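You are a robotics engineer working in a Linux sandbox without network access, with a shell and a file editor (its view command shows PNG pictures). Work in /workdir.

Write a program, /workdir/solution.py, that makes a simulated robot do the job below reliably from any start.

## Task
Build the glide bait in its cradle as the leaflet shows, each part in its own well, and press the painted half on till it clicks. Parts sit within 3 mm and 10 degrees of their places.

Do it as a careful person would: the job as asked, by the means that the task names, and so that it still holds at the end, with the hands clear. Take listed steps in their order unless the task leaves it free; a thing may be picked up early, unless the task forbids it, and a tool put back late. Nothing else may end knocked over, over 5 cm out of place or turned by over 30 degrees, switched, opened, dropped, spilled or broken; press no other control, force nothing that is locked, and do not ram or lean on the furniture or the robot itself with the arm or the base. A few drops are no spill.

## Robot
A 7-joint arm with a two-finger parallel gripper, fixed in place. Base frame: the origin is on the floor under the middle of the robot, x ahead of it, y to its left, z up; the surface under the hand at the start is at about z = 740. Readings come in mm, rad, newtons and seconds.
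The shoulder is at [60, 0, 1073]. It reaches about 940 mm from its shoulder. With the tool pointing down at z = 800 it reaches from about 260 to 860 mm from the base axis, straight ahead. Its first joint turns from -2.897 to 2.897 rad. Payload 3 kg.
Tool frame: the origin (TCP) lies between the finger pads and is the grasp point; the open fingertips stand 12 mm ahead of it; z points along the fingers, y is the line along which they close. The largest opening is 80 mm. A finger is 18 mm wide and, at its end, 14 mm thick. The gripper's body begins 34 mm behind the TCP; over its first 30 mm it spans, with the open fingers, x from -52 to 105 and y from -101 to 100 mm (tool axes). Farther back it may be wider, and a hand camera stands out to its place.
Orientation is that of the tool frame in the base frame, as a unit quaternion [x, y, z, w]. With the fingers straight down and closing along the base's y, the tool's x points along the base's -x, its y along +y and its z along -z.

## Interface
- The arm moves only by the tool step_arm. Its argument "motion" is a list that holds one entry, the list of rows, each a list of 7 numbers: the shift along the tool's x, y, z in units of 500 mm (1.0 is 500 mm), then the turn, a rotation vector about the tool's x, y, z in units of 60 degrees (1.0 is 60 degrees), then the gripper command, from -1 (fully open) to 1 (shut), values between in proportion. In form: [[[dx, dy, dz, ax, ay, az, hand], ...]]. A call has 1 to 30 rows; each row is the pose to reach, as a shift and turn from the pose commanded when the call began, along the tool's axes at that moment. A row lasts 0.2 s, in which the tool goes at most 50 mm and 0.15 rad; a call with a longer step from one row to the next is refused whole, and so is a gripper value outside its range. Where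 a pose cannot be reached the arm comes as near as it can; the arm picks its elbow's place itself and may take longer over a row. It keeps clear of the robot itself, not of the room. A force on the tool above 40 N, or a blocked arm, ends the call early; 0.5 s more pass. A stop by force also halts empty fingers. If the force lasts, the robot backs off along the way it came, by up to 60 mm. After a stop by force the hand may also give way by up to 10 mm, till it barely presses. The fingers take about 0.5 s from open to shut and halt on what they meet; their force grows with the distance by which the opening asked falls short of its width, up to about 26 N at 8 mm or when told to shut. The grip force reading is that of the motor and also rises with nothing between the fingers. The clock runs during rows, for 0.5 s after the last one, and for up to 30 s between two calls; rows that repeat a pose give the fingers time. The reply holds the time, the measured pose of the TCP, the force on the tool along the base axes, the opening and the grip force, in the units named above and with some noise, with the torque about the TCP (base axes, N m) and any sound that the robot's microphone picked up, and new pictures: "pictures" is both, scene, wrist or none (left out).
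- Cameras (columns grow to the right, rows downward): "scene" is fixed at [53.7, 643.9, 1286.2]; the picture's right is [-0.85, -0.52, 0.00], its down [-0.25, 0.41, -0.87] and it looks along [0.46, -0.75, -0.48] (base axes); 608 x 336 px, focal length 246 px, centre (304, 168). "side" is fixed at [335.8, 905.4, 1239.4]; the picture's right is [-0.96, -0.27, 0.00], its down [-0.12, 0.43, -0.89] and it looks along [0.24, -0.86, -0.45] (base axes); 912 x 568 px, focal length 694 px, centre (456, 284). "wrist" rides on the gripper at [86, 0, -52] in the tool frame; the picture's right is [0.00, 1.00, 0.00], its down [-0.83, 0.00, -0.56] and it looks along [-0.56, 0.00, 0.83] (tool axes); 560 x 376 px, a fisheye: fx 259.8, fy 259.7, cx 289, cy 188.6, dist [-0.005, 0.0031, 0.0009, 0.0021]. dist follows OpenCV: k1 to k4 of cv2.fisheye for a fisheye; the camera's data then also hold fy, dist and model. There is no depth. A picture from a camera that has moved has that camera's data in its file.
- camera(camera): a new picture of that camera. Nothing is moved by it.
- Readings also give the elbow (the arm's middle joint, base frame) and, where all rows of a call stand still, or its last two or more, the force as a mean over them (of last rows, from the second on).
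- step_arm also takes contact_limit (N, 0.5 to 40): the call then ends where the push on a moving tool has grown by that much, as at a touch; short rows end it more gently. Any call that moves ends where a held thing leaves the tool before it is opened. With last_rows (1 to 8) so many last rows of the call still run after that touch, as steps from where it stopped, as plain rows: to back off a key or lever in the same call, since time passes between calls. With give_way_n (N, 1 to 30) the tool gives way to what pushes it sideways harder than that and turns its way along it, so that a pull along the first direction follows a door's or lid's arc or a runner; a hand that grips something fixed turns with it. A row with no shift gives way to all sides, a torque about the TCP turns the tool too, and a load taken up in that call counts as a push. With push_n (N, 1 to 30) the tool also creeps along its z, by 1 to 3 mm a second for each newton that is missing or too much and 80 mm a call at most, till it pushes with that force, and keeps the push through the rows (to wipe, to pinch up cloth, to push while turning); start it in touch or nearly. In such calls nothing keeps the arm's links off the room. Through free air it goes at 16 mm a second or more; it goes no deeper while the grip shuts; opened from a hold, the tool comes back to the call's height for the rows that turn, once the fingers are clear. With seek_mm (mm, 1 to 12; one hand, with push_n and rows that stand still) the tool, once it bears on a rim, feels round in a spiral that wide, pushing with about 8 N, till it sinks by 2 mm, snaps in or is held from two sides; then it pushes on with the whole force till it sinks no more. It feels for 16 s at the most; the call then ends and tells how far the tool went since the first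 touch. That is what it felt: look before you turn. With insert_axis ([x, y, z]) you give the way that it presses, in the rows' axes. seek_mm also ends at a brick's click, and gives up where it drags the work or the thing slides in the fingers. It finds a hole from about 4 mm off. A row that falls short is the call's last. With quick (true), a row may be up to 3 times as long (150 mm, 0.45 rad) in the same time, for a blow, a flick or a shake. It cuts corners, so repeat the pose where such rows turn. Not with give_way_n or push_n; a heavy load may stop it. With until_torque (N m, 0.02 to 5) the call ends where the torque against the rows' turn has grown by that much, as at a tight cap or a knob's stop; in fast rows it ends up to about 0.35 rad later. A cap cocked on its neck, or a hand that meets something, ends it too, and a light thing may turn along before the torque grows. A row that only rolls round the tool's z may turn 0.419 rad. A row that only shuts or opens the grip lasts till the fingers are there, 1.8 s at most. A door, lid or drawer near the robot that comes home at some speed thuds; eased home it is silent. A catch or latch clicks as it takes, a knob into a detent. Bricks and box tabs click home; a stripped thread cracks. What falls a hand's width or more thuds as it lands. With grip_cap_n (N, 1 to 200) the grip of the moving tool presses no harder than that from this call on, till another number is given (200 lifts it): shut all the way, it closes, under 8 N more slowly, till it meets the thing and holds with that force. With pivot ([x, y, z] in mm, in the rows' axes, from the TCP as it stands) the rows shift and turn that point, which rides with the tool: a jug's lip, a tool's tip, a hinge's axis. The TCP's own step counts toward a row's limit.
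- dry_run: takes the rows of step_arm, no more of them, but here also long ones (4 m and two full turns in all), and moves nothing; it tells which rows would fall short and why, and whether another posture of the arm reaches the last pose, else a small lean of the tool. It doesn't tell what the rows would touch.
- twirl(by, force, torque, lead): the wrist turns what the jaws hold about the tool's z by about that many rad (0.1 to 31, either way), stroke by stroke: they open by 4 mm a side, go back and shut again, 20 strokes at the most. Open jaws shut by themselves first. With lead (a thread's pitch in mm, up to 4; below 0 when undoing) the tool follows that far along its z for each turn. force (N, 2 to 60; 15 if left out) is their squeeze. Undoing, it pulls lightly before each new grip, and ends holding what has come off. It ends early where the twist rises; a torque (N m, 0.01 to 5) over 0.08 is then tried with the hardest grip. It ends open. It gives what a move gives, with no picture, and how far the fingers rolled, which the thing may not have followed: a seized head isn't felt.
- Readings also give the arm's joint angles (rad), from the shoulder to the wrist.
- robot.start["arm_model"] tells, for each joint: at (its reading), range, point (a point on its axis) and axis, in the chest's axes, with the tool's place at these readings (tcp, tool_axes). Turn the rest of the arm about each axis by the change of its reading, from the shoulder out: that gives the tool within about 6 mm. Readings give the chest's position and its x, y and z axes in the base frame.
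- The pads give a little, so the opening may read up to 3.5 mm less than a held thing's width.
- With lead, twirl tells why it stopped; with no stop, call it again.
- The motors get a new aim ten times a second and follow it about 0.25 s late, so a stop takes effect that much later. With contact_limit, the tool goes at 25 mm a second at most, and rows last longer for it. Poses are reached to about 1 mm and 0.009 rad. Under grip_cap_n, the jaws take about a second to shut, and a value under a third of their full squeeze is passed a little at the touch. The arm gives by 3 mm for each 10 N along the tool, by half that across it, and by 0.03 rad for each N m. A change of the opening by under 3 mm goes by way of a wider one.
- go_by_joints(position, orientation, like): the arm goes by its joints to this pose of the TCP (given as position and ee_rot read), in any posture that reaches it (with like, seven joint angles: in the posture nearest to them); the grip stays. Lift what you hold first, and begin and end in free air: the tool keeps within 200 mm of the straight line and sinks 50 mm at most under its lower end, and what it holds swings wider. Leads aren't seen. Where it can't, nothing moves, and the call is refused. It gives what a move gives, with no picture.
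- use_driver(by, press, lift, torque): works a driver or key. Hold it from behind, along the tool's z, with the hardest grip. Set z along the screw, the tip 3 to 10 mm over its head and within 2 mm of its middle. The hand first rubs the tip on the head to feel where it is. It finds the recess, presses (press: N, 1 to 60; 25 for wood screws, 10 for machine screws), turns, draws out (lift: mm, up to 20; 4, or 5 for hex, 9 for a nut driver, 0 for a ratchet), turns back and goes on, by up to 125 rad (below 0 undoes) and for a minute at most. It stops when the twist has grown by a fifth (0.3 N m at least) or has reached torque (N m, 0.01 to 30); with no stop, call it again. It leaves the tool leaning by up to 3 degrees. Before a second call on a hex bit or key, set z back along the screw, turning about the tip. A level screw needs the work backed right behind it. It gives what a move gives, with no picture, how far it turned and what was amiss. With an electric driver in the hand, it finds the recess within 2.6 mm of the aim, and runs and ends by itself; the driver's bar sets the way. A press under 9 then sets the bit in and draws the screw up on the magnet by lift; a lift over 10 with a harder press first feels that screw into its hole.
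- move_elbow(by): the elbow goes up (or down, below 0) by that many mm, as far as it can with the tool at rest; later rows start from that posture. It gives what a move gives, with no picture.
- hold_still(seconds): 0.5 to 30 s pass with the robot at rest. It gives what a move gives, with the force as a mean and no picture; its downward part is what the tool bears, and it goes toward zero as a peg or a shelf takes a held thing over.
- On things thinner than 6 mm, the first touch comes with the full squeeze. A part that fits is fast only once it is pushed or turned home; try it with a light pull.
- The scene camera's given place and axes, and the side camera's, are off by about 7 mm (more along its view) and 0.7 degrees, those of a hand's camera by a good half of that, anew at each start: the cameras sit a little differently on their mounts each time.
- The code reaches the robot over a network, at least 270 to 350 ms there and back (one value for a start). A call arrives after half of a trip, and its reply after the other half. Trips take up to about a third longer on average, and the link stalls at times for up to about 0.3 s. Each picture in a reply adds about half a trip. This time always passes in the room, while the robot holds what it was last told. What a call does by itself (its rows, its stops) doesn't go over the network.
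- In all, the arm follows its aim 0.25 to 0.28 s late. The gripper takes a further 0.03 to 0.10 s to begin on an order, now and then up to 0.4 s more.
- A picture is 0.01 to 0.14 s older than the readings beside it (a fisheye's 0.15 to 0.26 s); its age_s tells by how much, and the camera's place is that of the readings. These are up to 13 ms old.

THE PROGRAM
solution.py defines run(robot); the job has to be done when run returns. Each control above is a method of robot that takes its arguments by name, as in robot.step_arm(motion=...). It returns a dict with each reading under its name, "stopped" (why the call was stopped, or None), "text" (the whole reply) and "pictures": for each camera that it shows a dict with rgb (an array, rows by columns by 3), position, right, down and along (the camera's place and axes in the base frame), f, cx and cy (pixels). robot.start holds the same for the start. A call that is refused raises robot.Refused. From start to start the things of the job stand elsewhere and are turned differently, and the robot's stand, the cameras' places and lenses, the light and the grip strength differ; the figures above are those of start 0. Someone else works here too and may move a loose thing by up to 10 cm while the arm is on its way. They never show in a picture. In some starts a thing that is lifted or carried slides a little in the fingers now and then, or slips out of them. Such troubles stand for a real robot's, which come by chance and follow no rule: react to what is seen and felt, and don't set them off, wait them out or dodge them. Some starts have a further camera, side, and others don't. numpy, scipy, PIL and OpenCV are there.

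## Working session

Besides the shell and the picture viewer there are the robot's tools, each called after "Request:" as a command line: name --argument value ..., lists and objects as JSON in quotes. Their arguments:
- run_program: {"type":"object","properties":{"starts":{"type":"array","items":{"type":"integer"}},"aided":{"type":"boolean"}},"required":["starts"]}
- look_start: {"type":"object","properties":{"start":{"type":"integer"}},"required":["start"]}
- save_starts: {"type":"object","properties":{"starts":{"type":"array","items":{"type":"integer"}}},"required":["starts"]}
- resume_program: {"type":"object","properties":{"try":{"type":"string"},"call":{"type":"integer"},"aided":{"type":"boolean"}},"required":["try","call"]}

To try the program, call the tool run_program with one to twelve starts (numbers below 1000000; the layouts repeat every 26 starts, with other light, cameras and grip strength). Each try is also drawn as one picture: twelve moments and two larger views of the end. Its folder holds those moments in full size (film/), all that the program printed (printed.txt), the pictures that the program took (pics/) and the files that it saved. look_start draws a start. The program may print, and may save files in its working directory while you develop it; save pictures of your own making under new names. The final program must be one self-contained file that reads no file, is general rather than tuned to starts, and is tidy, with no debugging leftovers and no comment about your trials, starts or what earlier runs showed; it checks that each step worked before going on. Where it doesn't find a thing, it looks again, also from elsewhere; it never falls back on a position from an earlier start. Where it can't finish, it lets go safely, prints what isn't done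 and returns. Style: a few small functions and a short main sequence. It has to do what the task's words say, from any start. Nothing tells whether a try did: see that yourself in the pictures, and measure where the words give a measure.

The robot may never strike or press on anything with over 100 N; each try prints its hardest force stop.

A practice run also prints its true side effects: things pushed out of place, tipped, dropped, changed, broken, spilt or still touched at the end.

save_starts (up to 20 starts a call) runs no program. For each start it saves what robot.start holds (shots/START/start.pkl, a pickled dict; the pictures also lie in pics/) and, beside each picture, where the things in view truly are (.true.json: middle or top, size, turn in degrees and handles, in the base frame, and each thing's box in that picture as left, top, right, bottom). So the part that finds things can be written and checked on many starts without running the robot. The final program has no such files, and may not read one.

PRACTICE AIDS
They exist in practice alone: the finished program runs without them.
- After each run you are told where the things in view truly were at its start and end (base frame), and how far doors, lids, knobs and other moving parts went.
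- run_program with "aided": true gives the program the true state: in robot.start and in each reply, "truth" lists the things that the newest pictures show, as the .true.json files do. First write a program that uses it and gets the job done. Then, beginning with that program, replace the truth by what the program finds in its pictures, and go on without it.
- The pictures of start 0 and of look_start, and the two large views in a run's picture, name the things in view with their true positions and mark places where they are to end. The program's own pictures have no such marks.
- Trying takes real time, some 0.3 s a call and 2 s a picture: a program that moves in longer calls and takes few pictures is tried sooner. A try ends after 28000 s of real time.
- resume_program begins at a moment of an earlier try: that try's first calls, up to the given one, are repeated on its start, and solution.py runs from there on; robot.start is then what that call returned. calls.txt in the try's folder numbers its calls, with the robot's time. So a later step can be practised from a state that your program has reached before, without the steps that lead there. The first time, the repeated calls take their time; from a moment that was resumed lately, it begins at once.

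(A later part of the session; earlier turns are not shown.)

View /tmp/o.png

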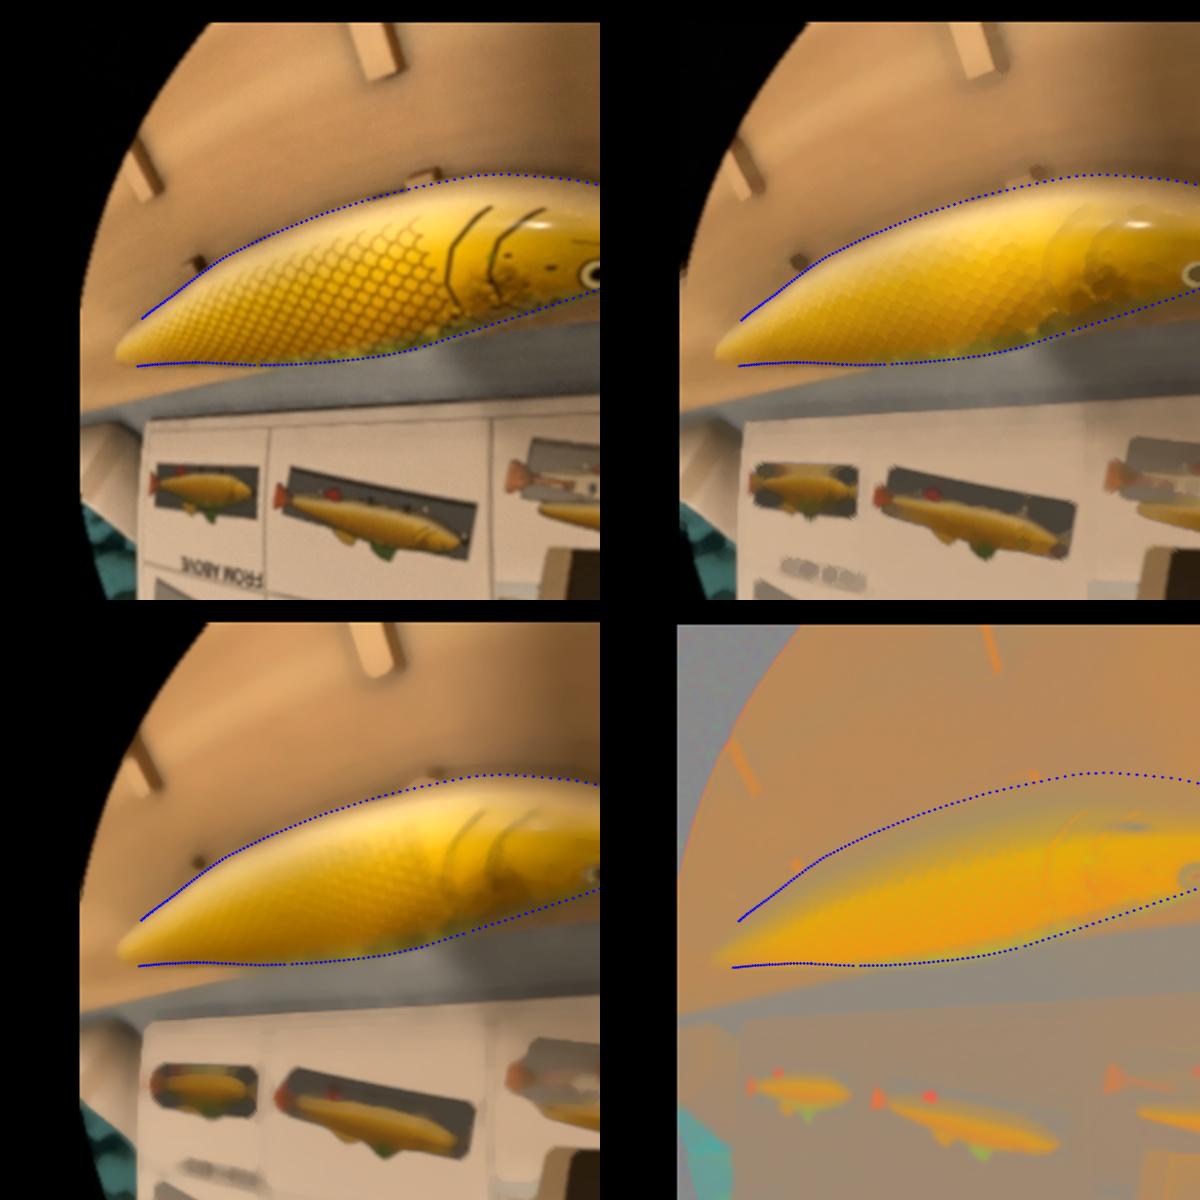

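```bash
cd /workdir && ls src dev runs && wc -l src/*.py && cat src/10_data.py src/20_shape.py
```

```text
dev:
base.py
base2.py
brief.py
build.sh
c3.py
cache
cam.py
collect1.py
fins.py
model.py
ns.py
outline.npy
planes.pkl
plantest.py
probe.py
rec.py
res3.pkl
settle.py
sheet.py
truth.py
wells.py
wells3.pkl

runs:
003_start0
004_start0
005_start3
006_start3
007_start3
008_start0
008_start12
008_start19
008_start9
009_start3
010_start3
011_start3
012_start3
013_start15
013_start3
013_start7
013_start9
014_start3

src:
10_data.py
20_shape.py
30_view.py
32_find.py
40_arm.py
50_bench.py
60_plan.py
70_job.py
  168 src/10_data.py
  114 src/20_shape.py
  129 src/30_view.py
  138 src/32_find.py
  107 src/40_arm.py
  160 src/50_bench.py
  191 src/60_plan.py
  353 src/70_job.py
 1360 total
"""Builds the glide bait in its cradle.

The hand camera is calibrated on the wells of the lower half.  Every part is then found in a survey, located by
fitting its edges in several close pictures, stood up first if it lies, checked in the fingers, set into its well
and checked again.  Lengths are in mm, angles in degrees; a pose is a 4 x 4 matrix.
"""
from functools import cache, cached_property

import cv2
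import numpy as np
from numpy.linalg import inv, norm
from scipy.ndimage import median_filter
from scipy.spatial.transform import Rotation as Rot

# ------------------------------------------------------------------------------------------------- the kit
# Bait frame: on the lower half's flat face, x to the tail, y to the back.  A part's frame lies in its peg's middle.
LEAFLET = [("weight", -80, -13), ("weight", -40, -15), ("weight", -20, -15), ("weight", 20, -14),
           ("rattle", -60, 5), ("rattle", 0, 5), ("rattle", 40, -2), ("dowel", -98, -1), ("dowel", 80, -4),
           ("hanger", -60, -20), ("hanger", 0, -20), ("tie", -118, -4),
           ("green fin", -40, 17), ("yellow fin", 20, 14), ("red fin", 60, -14), ("tail fin", 108.4, -5)]
OUTLINE = np.array([
    (-144.8, -4), (-143.8, -6.2), (-141, -8.7), (-132, -13.5), (-115, -20.8), (-96, -26.6), (-87, -28.2),
    (-56, -29.8), (-29, -30.1), (-2, -29.5), (25, -28.2), (39, -26.5), (72, -21.6), (100, -18.4), (130, -14),
    (140.5, -11.2), (144.2, -8.3), (145.5, -4.4), (144.2, -0.7), (139.4, 2.1), (127, 4.2), (105, 6.9), (73, 11.9),
    (61, 14.4), (33, 21.2), (16, 24.1), (0, 26), (-19, 27.6), (-34, 28.1), (-49, 27.2), (-70, 23.8), (-93, 19.6),
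    (-112, 15.4), (-123, 12.5), (-130, 9.8), (-137, 5.5), (-141, 2), (-144.2, -1.8)])
RADII = {"weight": 6, "rattle": 6, "dowel": 4}
WIRES = {"hanger": ((0, -3), (0, -17.6)), "tie": ((-6, 0), (-33.4, 0))}      # the wire's root, the eye's middle
PLATES = {
    "green fin": [(5, 3), (5, 12.2), (29.7, 12), (26, 20.5), (8.2, 32.4), (-7, 34), (-15.6, 13), (-5, 12.5), (-5, 3)],
    "yellow fin": [(5, 3), (5, 10.5), (31.6, 6.4), (35.1, 14.1), (13.2, 27), (-2.2, 28.9), (-9.7, 12.7), (-5, 12),
                   (-5, 3)],
    "red fin": [(-5, -3), (-5, -12.6), (-8.6, -13.4), (0.3, -29.3), (13.9, -26.4), (23.4, -15.1), (19.5, -9.5),
                (5, -11.3), (5, -3)],
    "tail fin": [(6, -3), (40, -3), (40, -5), (70, -23.7), (76.5, -21.3), (76.5, 21.3), (70, 23.7), (40, 5), (40, 3),
                 (6, 3)]}
PLATE_Z, WIRE_Z, WIRE_R, EYE_R, CHAMFER, SEAT_Z, HALF_THICK = (0.2, 1.8), 0.3, 0.75, 3.7, 1.1, 0.6, 16
HALF_GRIP = (-15, -1.2)      # where a half is widest, near its centre of mass
COLOURS = {"cradle": (105, 105, 105), "lower half": (185, 165, 125), "painted half": (165, 120, 15)}
# A tint is the logarithm of red and of blue over green, with the table as grey; a hue is its direction.
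TINTS = {"weight": (0.05, -0.1), "hanger": (0.1, -0.17), "tie": (0.1, -0.17), "dowel": (-0.15, 0.25),
         "rattle": (0.35, -0.95)}
HUES = {"red fin": (-32, 10), "tail fin": (-65, -32), "yellow fin": (-93, -65), "green fin": (-150, -93)}
# The directions in a part that point up when it rests on level ground, if it does not stand upright.
RESTS = {"weight": [(1, 0, 0)], "rattle": [(1, 0, 0)], "dowel": [(1, 0, 0)],
         "hanger": [(0, 0.39, 0.92), (1, 0, 0), (0, -1, 0)], "tie": [(0.26, 0, 0.97), (0, 1, 0)],
         "green fin": [(-0.03, -0.28, 0.96), (0, -0.22, -0.98)], "yellow fin": [(-0.1, -0.3, 0.95), (0, -0.25, -0.97)],
         "red fin": [(-0.15, 0.29, 0.94), (-0.12, 0.23, -0.96)], "tail fin": [(-0.13, 0, 0.99), (-0.1, 0, -0.99)]}

# Bench frame: the bait frame of a lower half that sits in the cradle.  Boxes are (x0, x1, y0, y1, top).
TABLE_Z, BOARD_Z, CRADLE_Z = -39.4, -30.4, -16
BOARD, CRADLE = (-368, 368, -47, 229, BOARD_Z), (-160, 160, -43.5, 36.5, CRADLE_Z)
BLOCKS = [(-328, -294, 166, 174, -21), (-232, -204, 166, 174, -21), (-321, -286, 68, 84, -21),
          (-225, -210, 63, 72, -21), (196, 206, 55, 63, -21), (244, 254, 55, 63, -21), (277, 287, 23, 34, -21),
          (46, 55, 73, 130, -22.4), (-74, -65, 73, 130, -22.4), (46, 55, 163, 222, -22.4), (-74, -65, 163, 222, -22.4)]
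BINS, WALL = [(-620, -238, 247, 460, 14), (261, 590, 248, 460, 32)], (590, 620, -300, 460, 900)
POSTS = [(-148.6, -3.7), (-89, 24), (-88.5, -32.5), (89.5, 13.5), (90, -24), (149.3, -3.7)]
SHEET_HALF, SHEET_FOOT, SHEET_SLOPE, CLOTH_TOP = 210, 250, 2.2, -8      # the leaflet leans back; cloths lie about
MAP_X, MAP_Y = np.arange(-600., 620), np.arange(-300., 460)

# Tool frame.
TIP, FINGER_HALF, FINGER_THICK = 12.4, 9, 14
HAND_BOXES = [((-24, -101, -62), (24, 101, -34)), ((-34, -103, -104), (34, 103, -62)),
              ((-52, -40, -104), (-24, 40, -45)), ((50, -24, -100), (95, 24, -48)), ((95, -24, -100), (110, 24, -63)),
              ((-55, -55, -290), (55, 55, -104))]
CAMERA_AT, CAMERA_AXES = np.array([86.5, 0, -52.8]), np.array([(0, 1, 0), (-0.83, 0, -0.558), (-0.558, 0, 0.83)]).T
DOWN = np.diag([-1., 1., -1.])

# Base frame.
SHOULDER, TABLE_TOP, WRIST_MIDDLE = np.array([60., 0., 1073.]), 740, 45
UP = np.array([0., 0., 1.])


class Trouble(Exception):
    """A step did not work out."""


# ------------------------------------------------------------------------------------------------- geometry
def pose(p=(0, 0, 0), R=np.eye(3)):
    T = np.zeros(np.broadcast_shapes(np.shape(p)[:-1], np.shape(R)[:-2]) + (4, 4))
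    T[..., :3, :3], T[..., :3, 3], T[..., 3, 3] = R, p, 1
    return T


def rot(x=0., y=0., z=0.):
    return Rot.from_rotvec(np.stack(np.broadcast_arrays(x, y, z), -1), degrees=True).as_matrix()


def rotvec(R):
    return Rot.from_matrix(R[..., :3, :3]).as_rotvec(degrees=True)


def apply(T, points):
    shift = T[:3, 3] if T.ndim == 2 else T[:, None, :3, 3]
    return np.asarray(points, float) @ T[..., :3, :3].swapaxes(-1, -2) + shift


def unit(v):
    return v / (norm(v, axis=-1, keepdims=True) + 1e-12)


def angle(a, b):
    return np.degrees(np.arccos(np.clip(np.sum(unit(a) * unit(b), -1), -1, 1)))


def swing(a, b):
    """The shortest turn that takes direction a to direction b."""
    axis = np.cross(a, b)
    return rot(*(unit(axis if norm(axis) > 1e-9 else np.cross(a, [0.6, 0.8, 0])) * angle(a, b)))


def heading(T):
    return np.degrees(np.arctan2(T[1, 0], T[0, 0]))


def raised(T, by):
    return pose(by * UP) @ T


def levelled(T):
    return pose(T[:3, 3], rot(z=heading(T)))


def at_height(xy, z):
    xy = np.asarray(xy, float)
    return np.concatenate([xy, np.full(xy.shape[:-1] + (1,), float(z))], -1)


def circle(radius, n, middle=(0, 0)):
    a = (np.arange(n) + 0.5) * 2 * np.pi / n
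    return radius * np.c_[np.cos(a), np.sin(a)] + middle


def rectangle(x0, x1, y0, y1):
    return np.array([(x0, y0), (x1, y0), (x1, y1), (x0, y1)], float)


def rounded(x0, x1, y0, y1, radius):
    return np.vstack([circle(radius, 16, xy) for xy in rectangle(x0 + radius, x1 - radius, y0 + radius, y1 - radius)])


def grid(*ranges):
    return np.stack(np.meshgrid(*ranges, indexing="ij"), -1).reshape(-1, len(ranges))


def box_points(low, high, step):
    """Points on the surface of a box."""
    points = grid(*[np.linspace(a, b, int(np.ceil((b - a) / step)) + 1) for a, b in zip(low, high)])
    return points[(np.isclose(points, low) | np.isclose(points, high)).any(1)]


def behind_box(points, eye, low, high):
    """Which points the box hides from the eye."""
    way = eye - points + 1e-9
    t0, t1 = (np.asarray(low) - points) / way, (np.asarray(high) - points) / way
    return np.maximum(np.minimum(t0, t1).max(1), 0) < np.minimum(np.maximum(t0, t1).min(1), 1)


def inside(polygon, xy):
    a, b = polygon[:, None], np.roll(polygon, -1, 0)[:, None]
    spans = (a[..., 1] > xy[:, 1]) != (b[..., 1] > xy[:, 1])
    cross = a[..., 0] + (xy[:, 1] - a[..., 1]) * (b[..., 0] - a[..., 0]) / (b[..., 1] - a[..., 1] + 1e-12)
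    return (spans & (xy[:, 0] < cross)).sum(0) % 2 == 1


SPHERE = Rot.create_group("I").apply(unit(np.array([0.1, 0.37, 1])))      # sixty directions all round


# ------------------------------------------------------------------------------------------------- shapes
class Shape:
    """A thing as points on its edges.  Each row: point, tangent, the two faces' normals, tube radius, length and
    whether the edge counts only where it is the outline."""

    def __init__(self, step):
        self.step, self.rows, self.core, self.plate = step, np.zeros((0, 15)), None, None

    def line(self, a, b, face=UP, other=UP, radius=0., rim=False):
        length = norm(b - a)
        n = max(1, round(length / self.step))
        rest = np.r_[(b - a) / length, face, other, radius, length / n, rim]
        self.rows = np.vstack([self.rows] + [np.r_[a + (b - a) * (k + 0.5) / n, rest] for k in range(n)])

    def loop(self, xy, z, slopes=(90, 90), rim=False, closed=True):
        """A level edge round an anticlockwise polygon, between faces whose normals rise by the given slopes."""
        points = at_height(xy, z)
        for a, b in zip(points if closed else points[:-1], np.roll(points, -1, 0)):
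            out = unit(np.cross(b - a, UP))
            self.line(a, b, *[out * np.cos(s) + UP * np.sin(s) for s in np.radians(slopes)], rim=rim)

    def tube(self, points, radius):
        for a, b in zip(points[:-1], points[1:]):
            self.line(a, b, radius=radius)
            self.line(a, b, radius=-radius)

    @property
    def points(self):
        return self.rows[:, :3]

    def edges(self, T, eye):
        """Points, tangents and seen lengths of the edges that show from the eye when the thing stands at T."""
        eye = apply(inv(T), eye)
        P, tangent, face, other, (radius, length, rim) = (*np.split(self.rows[:, :12], 4, 1), self.rows[:, 12:].T)
        ray = unit(eye - P)
        across = np.cross(tangent, ray)
        P = P + radius[:, None] * unit(across)
        a, b = np.sum(face * ray, 1) > 0, np.sum(other * ray, 1) > 0
        shows = (radius != 0) | np.where(rim > 0, a != b, a | b)
        if self.core is not None:
            shows &= ~behind_box(P, eye, -self.core, self.core)
        if self.plate is not None:
            reach = (np.mean(PLATE_Z) - P[:, 2]) / ray[:, 2]
            shows &= (reach * abs(ray[:, 2]) < 1) | ~inside(self.plate, (P + ray * reach[:, None])[:, :2])
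        return apply(T, P[shows]), tangent[shows] @ T[:3, :3].T, (length * norm(across, axis=1))[shows]


def part_shape(kind):
    shape, c = Shape(1.6), CHAMFER
    if kind in RADII:
        r = RADII[kind]
        outer, inner = circle(r, 4 * r), circle(r - c, 4 * r)
        shape.tube(np.array([(0, 0, c - 9.), (0, 0, 9 - c)]), r)
    else:
        outer, inner = rectangle(-6, 6, -3, 3), rectangle(c - 6, 6 - c, c - 3, 3 - c)
        shape.core = np.array([5.7, 2.7, 9 - c])
        for x, y in outer:
            shape.line(np.array([x, y, c - 9]), np.array([x, y, 9 - c]), (np.sign(x), 0, 0), (0, np.sign(y), 0))
    for end in (1, -1):
        shape.loop(inner, end * 9, (end * 90, end * 45))
        shape.loop(outer, end * (9 - c), (end * 45, 0))
    if kind in WIRES:
        root, middle = np.array(WIRES[kind], float)
        shape.tube(at_height([root, middle + unit(root - middle) * (EYE_R + WIRE_R)], WIRE_Z), WIRE_R)
        shape.tube(at_height(circle(EYE_R, 14, middle)[np.arange(15) % 14], WIRE_Z), WIRE_R)
    if kind in PLATES:
        shape.plate = np.array(PLATES[kind], float)
        for z, slope in zip(PLATE_Z, (-90, 90)):
            shape.loop(shape.plate, z, (slope, 0), rim=True, closed=False)
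    return shape


def equals(kind):
    """The turns that leave a part as it was."""
    if kind in RADII:
        turn, flip = grid(np.arange(0, 360, 15), [0, 180]).T
        return pose(R=rot(z=turn) @ rot(y=flip))
    return pose(R=np.array([rot()] + {"hanger": [rot(y=180)], "tie": [rot(x=180)]}.get(kind, [])))


def well_outline(kind, x, y):
    return circle(RADII[kind] + 0.3, 20, (x, y)) if kind in RADII else rectangle(x - 6.3, x + 6.3, y - 3.3, y + 3.3)


def face_shape(wells):
    """The lower half's face with the given wells open."""
    shape = Shape(2.5)
    shape.loop(OUTLINE, 0)
    for well in wells:
        shape.loop(well_outline(*well), 0)
    return shape


def cradle_shape():
    shape = Shape(4)
    shape.loop(OUTLINE, CRADLE_Z)
    shape.loop(rectangle(*CRADLE[:4]), CRADLE_Z, (90, 0), rim=True)
    return shape


def dome_shape():
    """The painted half's outline from any side: level loops round its rounded rim."""
    shape = Shape(2.5)
    out = unit(np.roll(OUTLINE, -1, 0) - np.roll(OUTLINE, 1, 0))[:, ::-1] * (1, -1)
    for slope in range(0, 70, 10):
        inset, z = 13 * (1 - np.cos(np.radians(slope))), 2 + 14 * np.sin(np.radians(slope))
        shape.loop(OUTLINE - inset * out, z * (slope > 0), (slope + 5, slope - 5 if slope else -90), rim=True)
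    return shape


SHAPES = {kind: part_shape(kind) for kind, _, _ in LEAFLET}
SHAPES.update({"cradle": cradle_shape(), "lower half": face_shape(LEAFLET), "painted half": dome_shape()})
```

```bash
cd /workdir && cat src/30_view.py src/32_find.py
```

```text
# ------------------------------------------------------------------------------------------------- pictures
class View:
    """A picture of the hand camera.  `mount` is the camera's correction, shared by all views."""

    def __init__(self, picture, tool, opening, mount):
        self.rgb, self.tool, self.opening, self.mount = picture["rgb"], tool, opening, mount
        self.focal = np.array([picture["f"], picture["fy"]])
        self.centre, self.dist = np.array([picture["cx"], picture["cy"]]), np.array(picture["dist"])
        axes = np.array([picture["right"], picture["down"], picture["along"]]).T
        self.given = pose(tool[:3, 3], Rot.from_matrix(axes).as_matrix())

    @property
    def camera(self):
        return self.given @ self.mount

    @property
    def eye(self):
        return self.camera[:3, 3]

    def project(self, points):
        q = apply(inv(self.camera), points)
        r = np.hypot(q[..., 0], q[..., 1]) + 1e-9
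        off_axis = np.arctan2(r, q[..., 2])
        bent = off_axis * np.polyval(np.r_[self.dist[::-1], 1], off_axis ** 2)
        return q[..., :2] * (bent / r)[..., None] * self.focal + self.centre

    def sees(self, points, between_fingers=False):
        """Which points lie in the picture and are not hidden by the hand."""
        uv = self.project(points)
        ok = (uv[..., 1] > 4) & (norm(uv - self.centre, axis=-1) < 262)
        local, eye = apply(inv(self.tool), points), apply(inv(self.tool), self.eye)
        x, z = (FINGER_HALF + 1, TIP + 1) if not between_fingers else (24, -30)
        ok &= (local[..., 0] - eye[0]) * (z - eye[2]) > (local[..., 2] - eye[2]) * (x - eye[0])
        if between_fingers:
            for side in (1, -1):
                y0, y1 = sorted([side * (self.opening / 2 + 0.2), side * (self.opening / 2 + FINGER_THICK + 3)])
                ok &= ~behind_box(local, eye, (-FINGER_HALF - 0.5, y0, -40), (FINGER_HALF + 0.5, y1, TIP + 0.5))
        return ok

    def sample(self, image, points):
        """The values of an image (of any scale) where the points, a 2-D array of them, show."""
        scale = image.shape[0] / self.rgb.shape[0]
        return lookup(image, (self.project(points) + 0.5) * scale - 0.5)

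    @cached_property
    def tensor(self):
        """Products of the relative colour gradients, at twice the picture's scale."""
        image = cv2.resize(self.rgb.astype(np.float32), None, fx=2, fy=2, interpolation=cv2.INTER_CUBIC)
        image = cv2.GaussianBlur(image, (0, 0), 1.1)
        level = 4 * (cv2.GaussianBlur(image, (0, 0), 7) + 12)
        gx, gy = cv2.Sobel(image, -1, 1, 0) / level, cv2.Sobel(image, -1, 0, 1) / level
        return np.dstack([cv2.transform(g, np.ones((1, 3))) for g in (gx * gx, gx * gy, gy * gy)])

    def edge_strength(self, uv, normals):
        """The squared relative gradient along the normals, less that across them."""
        J = lookup(self.tensor, uv * 2 + 0.5)
        nx, ny = normals[..., 0], normals[..., 1]
        along = J[..., 0] * nx * nx + 2 * J[..., 1] * nx * ny + J[..., 2] * ny * ny
        return np.maximum(3 * along - 2 * (J[..., 0] + J[..., 2]), 0)


def lookup(image, uv):
    uv = uv.astype(np.float32)
    return cv2.remap(image, uv[..., 0], uv[..., 1], cv2.INTER_LINEAR, borderMode=cv2.BORDER_REPLICATE)


def edginess(strength):
    """0 to 1: how surely a squared gradient is an edge."""
    return strength / (strength + 0.05 ** 2)


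def seen_edges(shape, T, view, hidden=None, held=False):
    """The shape's edges in a picture: points, pixels, normals, pixels moved per mm of shift, lengths in pixels."""
    P, tangent, length = shape.edges(T, view.eye)
    keep = view.sees(P, held) if hidden is None else view.sees(P, held) & ~hidden(P, view.eye)
    P, tangent, length = P[keep], tangent[keep], length[keep]
    uv = view.project(P[:, None] + 0.1 * np.eye(4, 3, -1))
    slope = (uv[:, 1:] - uv[:, :1]) / 0.1
    normals = unit(np.einsum("nk,nkd->nd", tangent, slope))[:, ::-1] * (1, -1)
    pull = np.einsum("nkd,nd->nk", slope, normals)
    return P, uv[:, 0], normals, pull, length * norm(pull, axis=1)


def edge_offsets(view, uv, normals, reach):
    """How far along its normal each point is drawn by the edges within about `reach` pixels, and how firmly."""
    steps = np.linspace(-2.5, 2.5, int(11 + 3 * reach)) * reach
    strength = view.edge_strength(uv[:, None] + normals[:, None] * steps[:, None], normals[:, None])
    kernel = np.exp(-0.5 * (steps / reach) ** 2)
    weights = strength * kernel
    offsets = weights @ steps / (weights.sum(1) + 1e-9)
    return offsets * (1 + 0.7 / reach ** 2), edginess(weights.sum(1) / kernel.sum() * max(1, reach / 1.5))


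def fit(shape, T, views, reaches=(3, 2, 1.4, 1), spread=(30,) * 6, calibrate=False, **sight):
    """Moves the pose T till the shape's edges lie on those of the pictures.  `spread` tells how far (mm, degrees,
    along the thing's own axes) T may be off.  With `calibrate` the camera's mount is fitted too."""
    first, size = T, 12 if calibrate else 6
    prior = np.r_[1 / np.square(spread), [0.01] * 6][:size]
    for reach in np.repeat(reaches, 3):
        H, g = np.diag(prior), np.zeros(size)
        back = inv(T) @ first
        g[:6] = prior[:6] * np.r_[back[:3, 3], rotvec(back)]
        for view in views:
            P, uv, normals, pull, length = seen_edges(shape, T, view, **sight)
            if len(P) < 4:
                continue
            offsets, firm = edge_offsets(view, uv, normals, reach)
            J = np.hstack([sign * np.hstack([pull @ F[:3, :3], np.radians(np.cross(P - F[:3, 3], pull) @ F[:3, :3])])
                           for sign, F in ((1, T), (-1, view.camera))[:size // 6]])
            weights = firm * length / 6 / (reach ** 2 + offsets ** 2)
            H, g = H + J.T * weights @ J, g + J.T * weights @ offsets
        step = np.linalg.solve(H, g)
        T = T @ pose(step[:3], rot(*step[3:6]))
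        if calibrate:
            views[0].mount[:] = views[0].mount @ pose(step[6:9], rot(*step[9:]))
    return T


def match(shape, T, views, **sight):
    """How much of the shape's edges the pictures bear out: the share, and the length in pixels."""
    found, total = 0, 1e-9
    for view in views:
        _, uv, normals, _, length = seen_edges(shape, T, view, **sight)
        if len(uv):
            found += edginess(view.edge_strength(uv[:, None], normals[:, None]))[:, 0] @ length
            total += length.sum()
    return found / total, total


# ------------------------------------------------------------------------------------------------- finding things
def plane_points(frame, xs, ys, z):
    """A map of points on a level plane: rows go with y, columns with x."""
    return apply(frame, at_height(np.stack(np.meshgrid(xs, ys), -1), z))


def likeness(name, scale):
    """A rough top view of one of the three large things on the wooden board."""
    xs, ys = np.arange(-168, 168.), np.arange(-48, 48.) if name == "cradle" else np.arange(-40, 40.)
    xy = grid(ys, xs)[:, ::-1]
    image = np.tile(np.float32((150, 105, 60)), (len(xy), 1))
    if name == "cradle":
        image[inside(rectangle(*CRADLE[:4]), xy)] = (55, 55, 55)
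    image[inside(OUTLINE, xy)] = COLOURS[name]
    if name == "lower half":
        image[(norm(xy[:, None] - [well[1:] for well in LEAFLET], axis=2) < 6).any(1)] = (70, 60, 45)
    image = cv2.GaussianBlur(image.reshape(len(ys), len(xs), 3), (0, 0), 2)
    return np.log(cv2.resize(image, None, fx=1 / scale, fy=1 / scale, interpolation=cv2.INTER_AREA) + 10)


def spot(name, view, z, scale=4):
    """The pose in which the large thing looks most like the picture, and how like it is (1 at best)."""
    span, image, best = np.arange(-700, 701, scale), likeness(name, scale), (-1, None)
    frame = pose(at_height(view.eye[:2] + 150 * unit(view.camera[:2, 2]), 0))
    points = plane_points(frame, span, span, z)
    top = np.log(view.sample(cv2.GaussianBlur(view.rgb, (0, 0), 0.7), points).astype(np.float32) + 10)
    unseen = ~view.sees(points)
    top[unseen] = top[~unseen].mean(0) + np.random.default_rng(0).normal(0, 0.3, (unseen.sum(), 3))
    for yaw in range(0, 180, 3):
        turned = cv2.warpAffine(top, cv2.getRotationMatrix2D((len(span) // 2,) * 2, yaw, 1), top.shape[:2],
                                borderMode=cv2.BORDER_REFLECT)
        for flip in (0, 1):
            scores = cv2.matchTemplate(turned, np.rot90(image, 2 * flip).copy(), cv2.TM_CCOEFF_NORMED)
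            _, score, _, corner = cv2.minMaxLoc(scores)
            if score > best[0]:
                xy = span[0] + scale * (corner + (np.array(image.shape[1::-1]) - 1) / 2)
                best = score, frame @ pose(R=rot(z=yaw)) @ pose((*xy, z), rot(z=180 * flip))
    return best[::-1]


def oddness(top):
    """How much each point of a top view stands out from the straight bands that run through it."""
    odd = []
    for axis in (0, 1):
        coarse = cv2.resize(top, None, fx=1 / (1 + 3 * axis), fy=1 / (4 - 3 * axis), interpolation=cv2.INTER_AREA)
        band = median_filter(coarse, size=(1, 23, 1) if axis else (23, 1, 1))
        difference = top - cv2.resize(band, top.shape[1::-1])
        grey = difference.mean(2, keepdims=True)
        odd.append(np.sqrt(grey[..., 0] ** 2 + 4 * np.square(difference - grey).sum(2)))
    return np.minimum(np.minimum(*odd), 0.8)


def mosaic(views, frame):
    """The bench from above: its oddness, its logarithmic colour less the table's, where it was seen, and the
    table's colour."""
    points = plane_points(frame, MAP_X, MAP_Y, BOARD_Z)
    total = np.zeros(points.shape[:2] + (5,), np.float32)
    for view in views:
        rays = view.eye - points
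        weight = np.clip((unit(rays)[..., 2] - 0.55) / 0.3, 0, 1) * (200 / norm(rays, axis=2)) ** 2
        x, y, w, h = cv2.boundingRect((weight > 0).astype(np.uint8))
        box = np.s_[y:y + h, x:x + w]
        top = np.log(view.sample(cv2.GaussianBlur(view.rgb, (0, 0), 0.6), points[box]).astype(np.float32) + 8)
        total[box] += np.dstack([oddness(top), top, np.ones((h, w))]) * (weight[box] * view.sees(points[box]))[..., None]
    seen, mean = total[..., 4] > 0.1, total / (total[..., 4:] + 1e-6)
    table = np.median(mean[seen & (MAP_Y < BOARD[2] - 10)[:, None]], 0)
    return mean[..., 0] * seen, mean[..., 1:4] - table[1:4], seen, table[1:4]


def edge_maps(view, middle, half=170):
    """Blurred maps of the edges round a point, one below the other for eight directions, and their corner."""
    corner = np.round(view.project(middle)) - half
    uv = np.stack(np.meshgrid(np.arange(2 * half), np.arange(2 * half)), -1) + corner
    maps = [edginess(view.edge_strength(uv, np.array([np.cos(a), np.sin(a)]))) for a in np.arange(8) * np.pi / 8]
    return np.vstack([cv2.GaussianBlur(m.astype(np.float32), (0, 0), 1.5) for m in maps]), corner


def rough_poses(kind, views, middle, grounds, ups):
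    """Poses of a part near a point, for each way that it may lie, with the best-fitting ones first."""
    shape, found = SHAPES[kind], []
    maps = [edge_maps(view, middle) for view in views]
    centre = (shape.points.max(0) + shape.points.min(0)) / 2
    size = norm(shape.points - centre, axis=1).max()
    shifts = at_height(grid(*[np.linspace(-1, 1, 17) * (6 + size / 2.5)] * 2), 0)
    for up in ups:
        turns = [0] if kind in RADII and up[2] > 0.99 else np.linspace(0, 360, int(12 + 1.8 * size), endpoint=False)
        for R, ground in ((rot(z=turn) @ swing(up, UP), ground) for turn in turns for ground in grounds):
            T = pose(at_height(middle[:2] - (R @ centre)[:2], ground - (shape.points @ R[2]).min()), R)
            scores = np.zeros(len(shifts))
            for view, (image, corner) in zip(views, maps):
                P, uv, normals, _, length = seen_edges(shape, T, view)
                if len(P):
                    sheet = np.round(np.arctan2(normals[:, 1], normals[:, 0]) * 8 / np.pi) % 8 * image.shape[1]
                    moved = view.project(P.mean(0) + shifts) - view.project(P.mean(0))
                    spots = np.clip((uv - corner)[:, None] + moved, 0, image.shape[1] - 1)
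                    scores += length @ (lookup(image, spots + sheet[:, None, None] * (0, 1)) - 0.25)
            found.append((scores.max(), pose(shifts[scores.argmax()]) @ T))
    return [T for _, T in sorted(found, key=lambda item: -item[0])]


def merit(kind, T, views):
    share, length = match(SHAPES[kind], T, views)
    return (share - 0.4) * np.sqrt(length)


def tint_at(point, views, grey):
    spots = point + grid(*[[-1.5, 0, 1.5]] * 3)[None]
    colour = np.median(np.log(np.vstack([view.sample(view.rgb, spots)[0] for view in views]) + 8.), 0) - grey
    return colour[::2] - colour[1]


def rest_ups(kind):
    """The directions in a part that may point up when it rests on level ground."""
    return np.array([UP, *unit(np.array(RESTS[kind], float))])


def rested(kind, T):
    """The pose T, turned into the nearest way of resting if it differs from that by no more than a fit may."""
    ups = rest_ups(kind)
    if kind in RADII:
        ups = np.array([UP, -UP, unit(T[2, :3] * (1, 1, 0))])
    elif kind in WIRES:
        ups = np.vstack([ups, ups @ equals(kind)[1, :3, :3]])
    up = ups[angle(ups, T[2, :3]).argmin()]
    near = angle(up, T[2, :3]) < (3 if kind in PLATES else 7)
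    return pose(T[:3, 3], swing(T[:3, :3] @ up, UP) @ T[:3, :3]) if near else T


def identify(kinds, views, middle, grounds, leaning=False):
    """Which of the kinds lies near the point, and how.  With `leaning` it need not rest on level ground."""
    found = []
    for kind in kinds:
        ups = [*rest_ups(kind), *(up for up in SPHERE if leaning and (kind in PLATES or up[2] > -0.2))]
        for T in rough_poses(kind, views, middle, grounds, ups)[:10]:
            found.append((kind, fit(SHAPES[kind], T, views, spread=(10, 10, 10, 20, 20, 20))))
    return max(found, key=lambda item: merit(*item, views))
```

```bash
cd /workdir && cat src/40_arm.py src/50_bench.py
```

```text
# ------------------------------------------------------------------------------------------------- the arm
def azimuth(p):
    return np.degrees(np.arctan2(p[..., 1] - SHOULDER[1], p[..., 0] - SHOULDER[0]))


def to_turns(T):
    """Tool poses as rows of x, y, z, a lean about x and about y, and a yaw on the side that the wrist allows."""
    axis = np.cross(-UP, T[..., :3, 2])
    lean = unit(axis) * angle(-UP, T[..., :3, 2])[..., None]
    level = Rot.from_rotvec(-lean, degrees=True).as_matrix() @ T[..., :3, :3] @ DOWN
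    middle = azimuth(T[..., :3, 3]) + WRIST_MIDDLE
    yaw = (np.degrees(np.arctan2(level[..., 1, 0], level[..., 0, 0])) - middle + 180) % 360 - 180 + middle
    return np.concatenate([T[..., :3, 3], lean[..., :2], yaw[..., None]], -1)


def from_turns(q):
    lean, yaw = Rot.from_rotvec(q[..., 3:] * (1, 1, 0), degrees=True), Rot.from_rotvec(q[..., 3:] * UP, degrees=True)
    return pose(q[..., :3], (lean * yaw).as_matrix() @ DOWN)


def path(poses, step=40, turn=7.5):
    """The poses in steps from the first of the given ones through the others, with a halt at each."""
    corners, steps = to_turns(np.array(poses)), []
    for a, b in zip(corners[:-1], corners[1:]):
        n = max(norm(b[:3] - a[:3]) / step, norm(b[3:] - a[3:]) / turn)
        steps += list(np.linspace(a, b, int(n) + 2))
    return from_turns(np.array(steps[1:]))


def in_reach(T, spare=0):
    """Which of the tool poses the arm can take."""
    p, along = T[..., :3, 3] - SHOULDER, T[..., :3, 2]
    side = unit(np.cross(UP, p))
    wrist = p - 207 * along - 88 * unit(np.cross(along, side))
    span, out = norm(wrist, axis=-1), np.cross(side, UP)
    forearm = np.arccos(np.clip((392.8 ** 2 + span ** 2 - 326.6 ** 2) / (2 * 392.8 * span), -1, 1))
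    lean_out = np.arctan2(np.sum(along * out, -1), -along[..., 2])
    bend = 77.9 - np.degrees(lean_out + forearm - np.arcsin(wrist[..., 2] / span))
    roll = to_turns(T)[..., 5] - azimuth(T[..., :3, 3]) - WRIST_MIDDLE
    return (span < 712 - spare) & (span > 270) & (bend > spare - 27) & (abs(roll) < 152 - spare)


class Arm:
    """The robot, with the pose last commanded (`aim`) and the one last measured (`tool`)."""

    def __init__(self, robot):
        self.robot, self.reply = robot, robot.start
        self.aim, self.grip = self.tool, self.reply["opening"]
        self.mount = pose(CAMERA_AT @ CAMERA_AXES)

    @property
    def tool(self):
        return pose(self.reply["position"], Rot.from_quat(self.reply["ee_rot"]).as_matrix())

    def send(self, poses, **options):
        """One call of step_arm.  Tells whether it ran to its end."""
        steps = inv(self.aim) @ np.array(poses)
        rows = np.c_[steps[:, :3, 3] / 500, rotvec(steps) / 60, np.full(len(steps), max(1 - self.grip / 40, -1))]
        self.reply = self.robot.step_arm(motion=[rows.tolist()], **options)
        done = not self.reply["stopped"] and "out of reach" not in self.reply["text"]
        self.aim = poses[-1] if done and "push_n" not in options else self.tool
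        return done

    def move(self, *poses, step=40, rest=0, pictures="none", **options):
        """Moves through the poses and rests there for so many rows.  Tells whether nothing stopped it."""
        steps = path([self.aim, *poses], step)
        steps = [*steps, *[steps[-1]] * rest]
        while len(steps) > 22:
            if not self.send(steps[:20], **options):
                return False
            steps = steps[20:]
        return self.send(steps, pictures=pictures, **options)

    def go(self, *poses, **options):
        if not self.move(*poses, **options):
            raise Trouble(self.reply["stopped"] or "the arm fell short")

    def settle(self, T, within=0.45):
        """Goes to T and works off what is left between the tool and it."""
        self.go(T, step=10)
        for _ in range(4):
            error = (T[:3, 3] - self.tool[:3, 3])
            if norm(error[:2]) < within and abs(error[2]) < 1:
                break
            self.go(pose(error) @ self.aim)

    def fingers(self, opening):
        self.grip = opening
        self.send([self.aim])

    def holds(self, width):
        """Whether the shut fingers hold something of that width, or of any if it is None."""
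        return self.reply["opening"] > 1 and (width is None or width - 4.2 < self.reply["opening"] < width + 1.5)

    def picture(self, *poses):
        """Moves through the poses, if there are any, and takes a picture at rest."""
        self.go(*poses or [self.aim], rest=2 if poses else 0, pictures="wrist")
        return View(self.reply["pictures"]["wrist"], self.tool, self.reply["opening"], self.mount)


def aimed(target, R, distance, right=0, up=20):
    """The tool pose, turned by R, in whose picture the target shows so many degrees off the middle."""
    ray = unit(np.stack(np.broadcast_arrays(np.tan(np.radians(right)), -np.tan(np.radians(up)), 1), -1))
    local = CAMERA_AT + np.asarray(distance)[..., None] * ray @ CAMERA_AXES.T
    return pose(target - np.einsum("...ij,...j->...i", R, local), R)


# ------------------------------------------------------------------------------------------------- the bench
HAND = np.vstack([box_points(low, high, 14 if high[2] > -100 else 28) for low, high in HAND_BOXES])
HAND = HAND[(HAND[:, 2] > -62) | (abs(HAND[:, 0]) > 53) | (abs(HAND[:, 1]) > 54) | (abs(HAND[:, 0]) == 34)]
FINGER = np.vstack([box_points((-FINGER_HALF, 0, -4), (FINGER_HALF, FINGER_THICK, TIP), 6),
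                    box_points((-FINGER_HALF, 2, -30), (FINGER_HALF, 24, -17), 9)])


def finger_points(opening):
    one = FINGER + (0, opening / 2, 0)
    return np.vstack([one, one * (1, -1, 1)])


def cells(points):
    """The rows and columns of bench points in the maps."""
    return tuple(np.clip(np.round(points[..., k] - axis[0]), 0, len(axis) - 1).astype(int)
                 for k, axis in ((1, MAP_Y), (0, MAP_X)))


def grown(image, by):
    return cv2.dilate(image.astype(np.uint8) if image.dtype == bool else image,
                      cv2.getStructuringElement(cv2.MORPH_ELLIPSE, (2 * by + 1,) * 2))


def stamp(heights, points, top=None):
    """Raises a height map under the convex outline of the points."""
    hull = cv2.convexHull(np.int32(cells(points)[::-1]).T)
    x, y, w, h = cv2.boundingRect(hull)
    mask, box = cv2.fillConvexPoly(np.zeros((h, w), np.uint8), np.int32(hull - (x, y)), 1), heights[y:y + h, x:x + w]
    np.maximum(box, points[:, 2].max() if top is None else top, out=box, where=mask > 0)


def fixtures(sheet=pose((0, SHEET_FOOT, 0))):
    """The height map of what stands on the bench anyway, with the middle of the leaflet's foot at the given pose."""
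    heights = np.full((len(MAP_Y), len(MAP_X)), TABLE_Z, np.float32)
    for box in [BOARD, CRADLE, WALL, *BLOCKS]:
        stamp(heights, rectangle(*box[:4]), box[4])
    for box in BINS:
        stamp(heights, rounded(*box[:4], 20), box[4])
    for post in POSTS:
        stamp(heights, circle(4, 8, post), 0)
    x, y, _ = np.moveaxis(plane_points(inv(sheet), MAP_X, MAP_Y, 0), -1, 0)
    return np.maximum(heights, TABLE_Z + y * SHEET_SLOPE * (abs(x) < SHEET_HALF + 1), dtype=np.float32)


def sheet_pose(brightness):
    """Where the leaflet's foot and its sides part the light paper from the dark table in a map."""
    x, y, turn = grid(np.arange(-24, 25, 2), SHEET_FOOT + np.arange(-10, 24), np.arange(-5, 5.1, 0.5)).T
    poses, rise = pose(np.c_[x, y, 0 * x], rot(z=turn)), 0
    for inward, sign in ((2, 1), (-2, -1)):
        rim = np.vstack([grid(np.arange(-200, 201, 16), [inward]),
                         grid((SHEET_HALF - inward) * np.array([1, -1]), np.arange(3, 12))])
        rise += sign * brightness[cells(apply(poses, at_height(rim, 0)))].sum(1)
    return poses[rise.argmax()] @ pose((0, (BOARD_Z - TABLE_Z) / 2, 0))


class Thing:
    """Something loose.  Till it has been located, only its rough outline and the kinds it may be are known."""

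    def __init__(self, kinds, outline, weight=1.):
        self.kinds, self.outline, self.weight, self.T = kinds, outline, weight, None

    @property
    def middle(self):
        return (self.outline.min(0) + self.outline.max(0)) / 2

    def put(self, kind, T):
        self.kinds, self.T, self.outline = [kind], T, apply(T, SHAPES[kind].points)
        if kind == "painted half":
            self.outline = apply(T, at_height(OUTLINE, HALF_THICK))
        return self

    def covers(self, point):
        return norm(self.outline[:, :2] - point[:2], axis=1).min() < 9

    def solids(self):
        """Convex pieces that cover it: a part's peg is taller than its wire or plate."""
        if self.T is None or self.kinds[0] in RADII or self.kinds[0] in COLOURS:
            return [self.outline]
        peg = (abs(SHAPES[self.kinds[0]].points[:, :2]) < (6.1, 3.1)).all(1)
        return [self.outline[peg], self.outline[~peg]]


class Bench:
    """What is known of the bench: its frame, the two halves, the loose parts and the seated ones by their wells."""

    def __init__(self, frame):
        self.frame, self.ground, self.grey = frame, fixtures(), None
        self.halves, self.loose, self.seated = {}, [], {}

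    def local(self, points):
        return apply(inv(self.frame), points)

    def well(self, well):
        return self.frame @ pose((*well[1:], SEAT_Z))

    def put_half(self, name, T):
        self.halves[name] = Thing([], None).put(name, T)

    def heights(self, without=None):
        heights = self.ground.copy()
        for thing in [*self.halves.values(), *self.loose, *self.seated.values()]:
            for solid in thing.solids() if thing is not without and thing.weight > 0.2 else []:
                stamp(heights, self.local(solid))
        return heights

    def grounds(self, point, within=14):
        """The heights of the level grounds near a point, in the base frame."""
        near = self.ground[cells(self.local(point + at_height(grid(*[np.arange(-within, within + 1)] * 2), 0)))]
        return [self.frame[2, 3] + z for z in (TABLE_Z, BOARD_Z, CRADLE_Z) if (abs(near - z) < 0.1).any()]

    def gaps(self, tools, opening, without=None, load=np.zeros((0, 3))):
        """For each tool pose, the least height over what is under them: of the fingers with their load, and of
        the hand less a margin."""
        tools = (inv(self.frame) @ tools).astype(np.float32)
        for points, heights in ((np.vstack([finger_points(opening), load]), grown(self.heights(without), 1)),
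                                (HAND, grown(self.heights(), 7) + 2)):
            moved = (apply(batch, points) for batch in np.array_split(tools, len(tools) // 500 + 1))
            yield np.concatenate([(P[..., 2] - heights[cells(P)]).min(1) for P in moved])

    def room(self, *pose_and_opening, **carried):
        return np.minimum(*self.gaps(*pose_and_opening, **carried))

    def take_stock(self, views):
        """Lists the loose things in the pictures: fins by their colour, the others by standing out."""
        odd, colour, free, self.grey = mosaic(views, self.frame)
        tint = cv2.GaussianBlur(colour[..., ::2] - colour[..., 1:2], (0, 0), 1)
        hue = np.where(free & (norm(tint, axis=2) > 0.6), np.degrees(np.arctan2(tint[..., 1], tint[..., 0])), 180)
        self.ground, self.loose = fixtures(sheet_pose(colour.mean(2))), []
        for cloth in patches(abs(hue + 5) < 20, 2500):
            stamp(self.ground, cloth, CLOTH_TOP)
        taken = self.heights() > CRADLE_Z - 1
        free &= ~taken
        doubtful = (grown(taken & (MAP_Y < BOARD[3])[:, None], 14) | grown(self.ground > BOARD_Z + 1, 4)) > 0
        for kind, (low, high) in HUES.items():
            found = patches(free & (hue > low) & (hue < high), 200)
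            sizes = [np.minimum(norm(tint[cells(p)], axis=1), 2) @ np.where(doubtful[cells(p)], 0.3, 1) for p in found]
            if found and all(well[0] != kind for well in self.seated):
                fin = Thing([kind], self.rough_outline(found[np.argmax(sizes)]))
                self.loose.append(fin)
        free &= self.heights() == self.ground
        doubtful |= grown(self.heights() > self.ground, 10) > 0
        odd, tint = cv2.GaussianBlur(odd * free, (0, 0), 4), cv2.GaussianBlur(tint, (0, 0), 1.7)
        for j, i in np.argwhere((odd == grown(odd, 10)) & (odd > 0.14) & free):
            off = {kind: norm(tint[j, i] - TINTS[kind]) for kind in TINTS}
            kinds = [kind for kind in TINTS if off[kind] < min(off.values()) + 0.25]
            outline = self.rough_outline(circle(8, 8, (MAP_X[i], MAP_Y[j])))
            self.loose.append(Thing(kinds, outline, odd[j, i] * (0.25 if doubtful[j, i] else 1)))

    def rough_outline(self, xy):
        ground = min(np.median(self.ground[cells(xy)]), CRADLE_Z)
        return apply(self.frame, np.vstack([at_height(xy, ground), at_height(xy, ground + 19)]))


def patches(mask, least):
    """The bench points of each patch of a map with so many cells at least, the largest first."""
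    _, labels, stats, _ = cv2.connectedComponentsWithStats(cv2.morphologyEx(np.uint8(mask), cv2.MORPH_OPEN, np.ones((3, 3))))
    large = [k + 1 for k in np.argsort(-stats[1:, 4]) if stats[k + 1, 4] >= least]
    return [np.argwhere(labels == k)[:, ::-1] + (MAP_X[0], MAP_Y[0]) for k in large]
```

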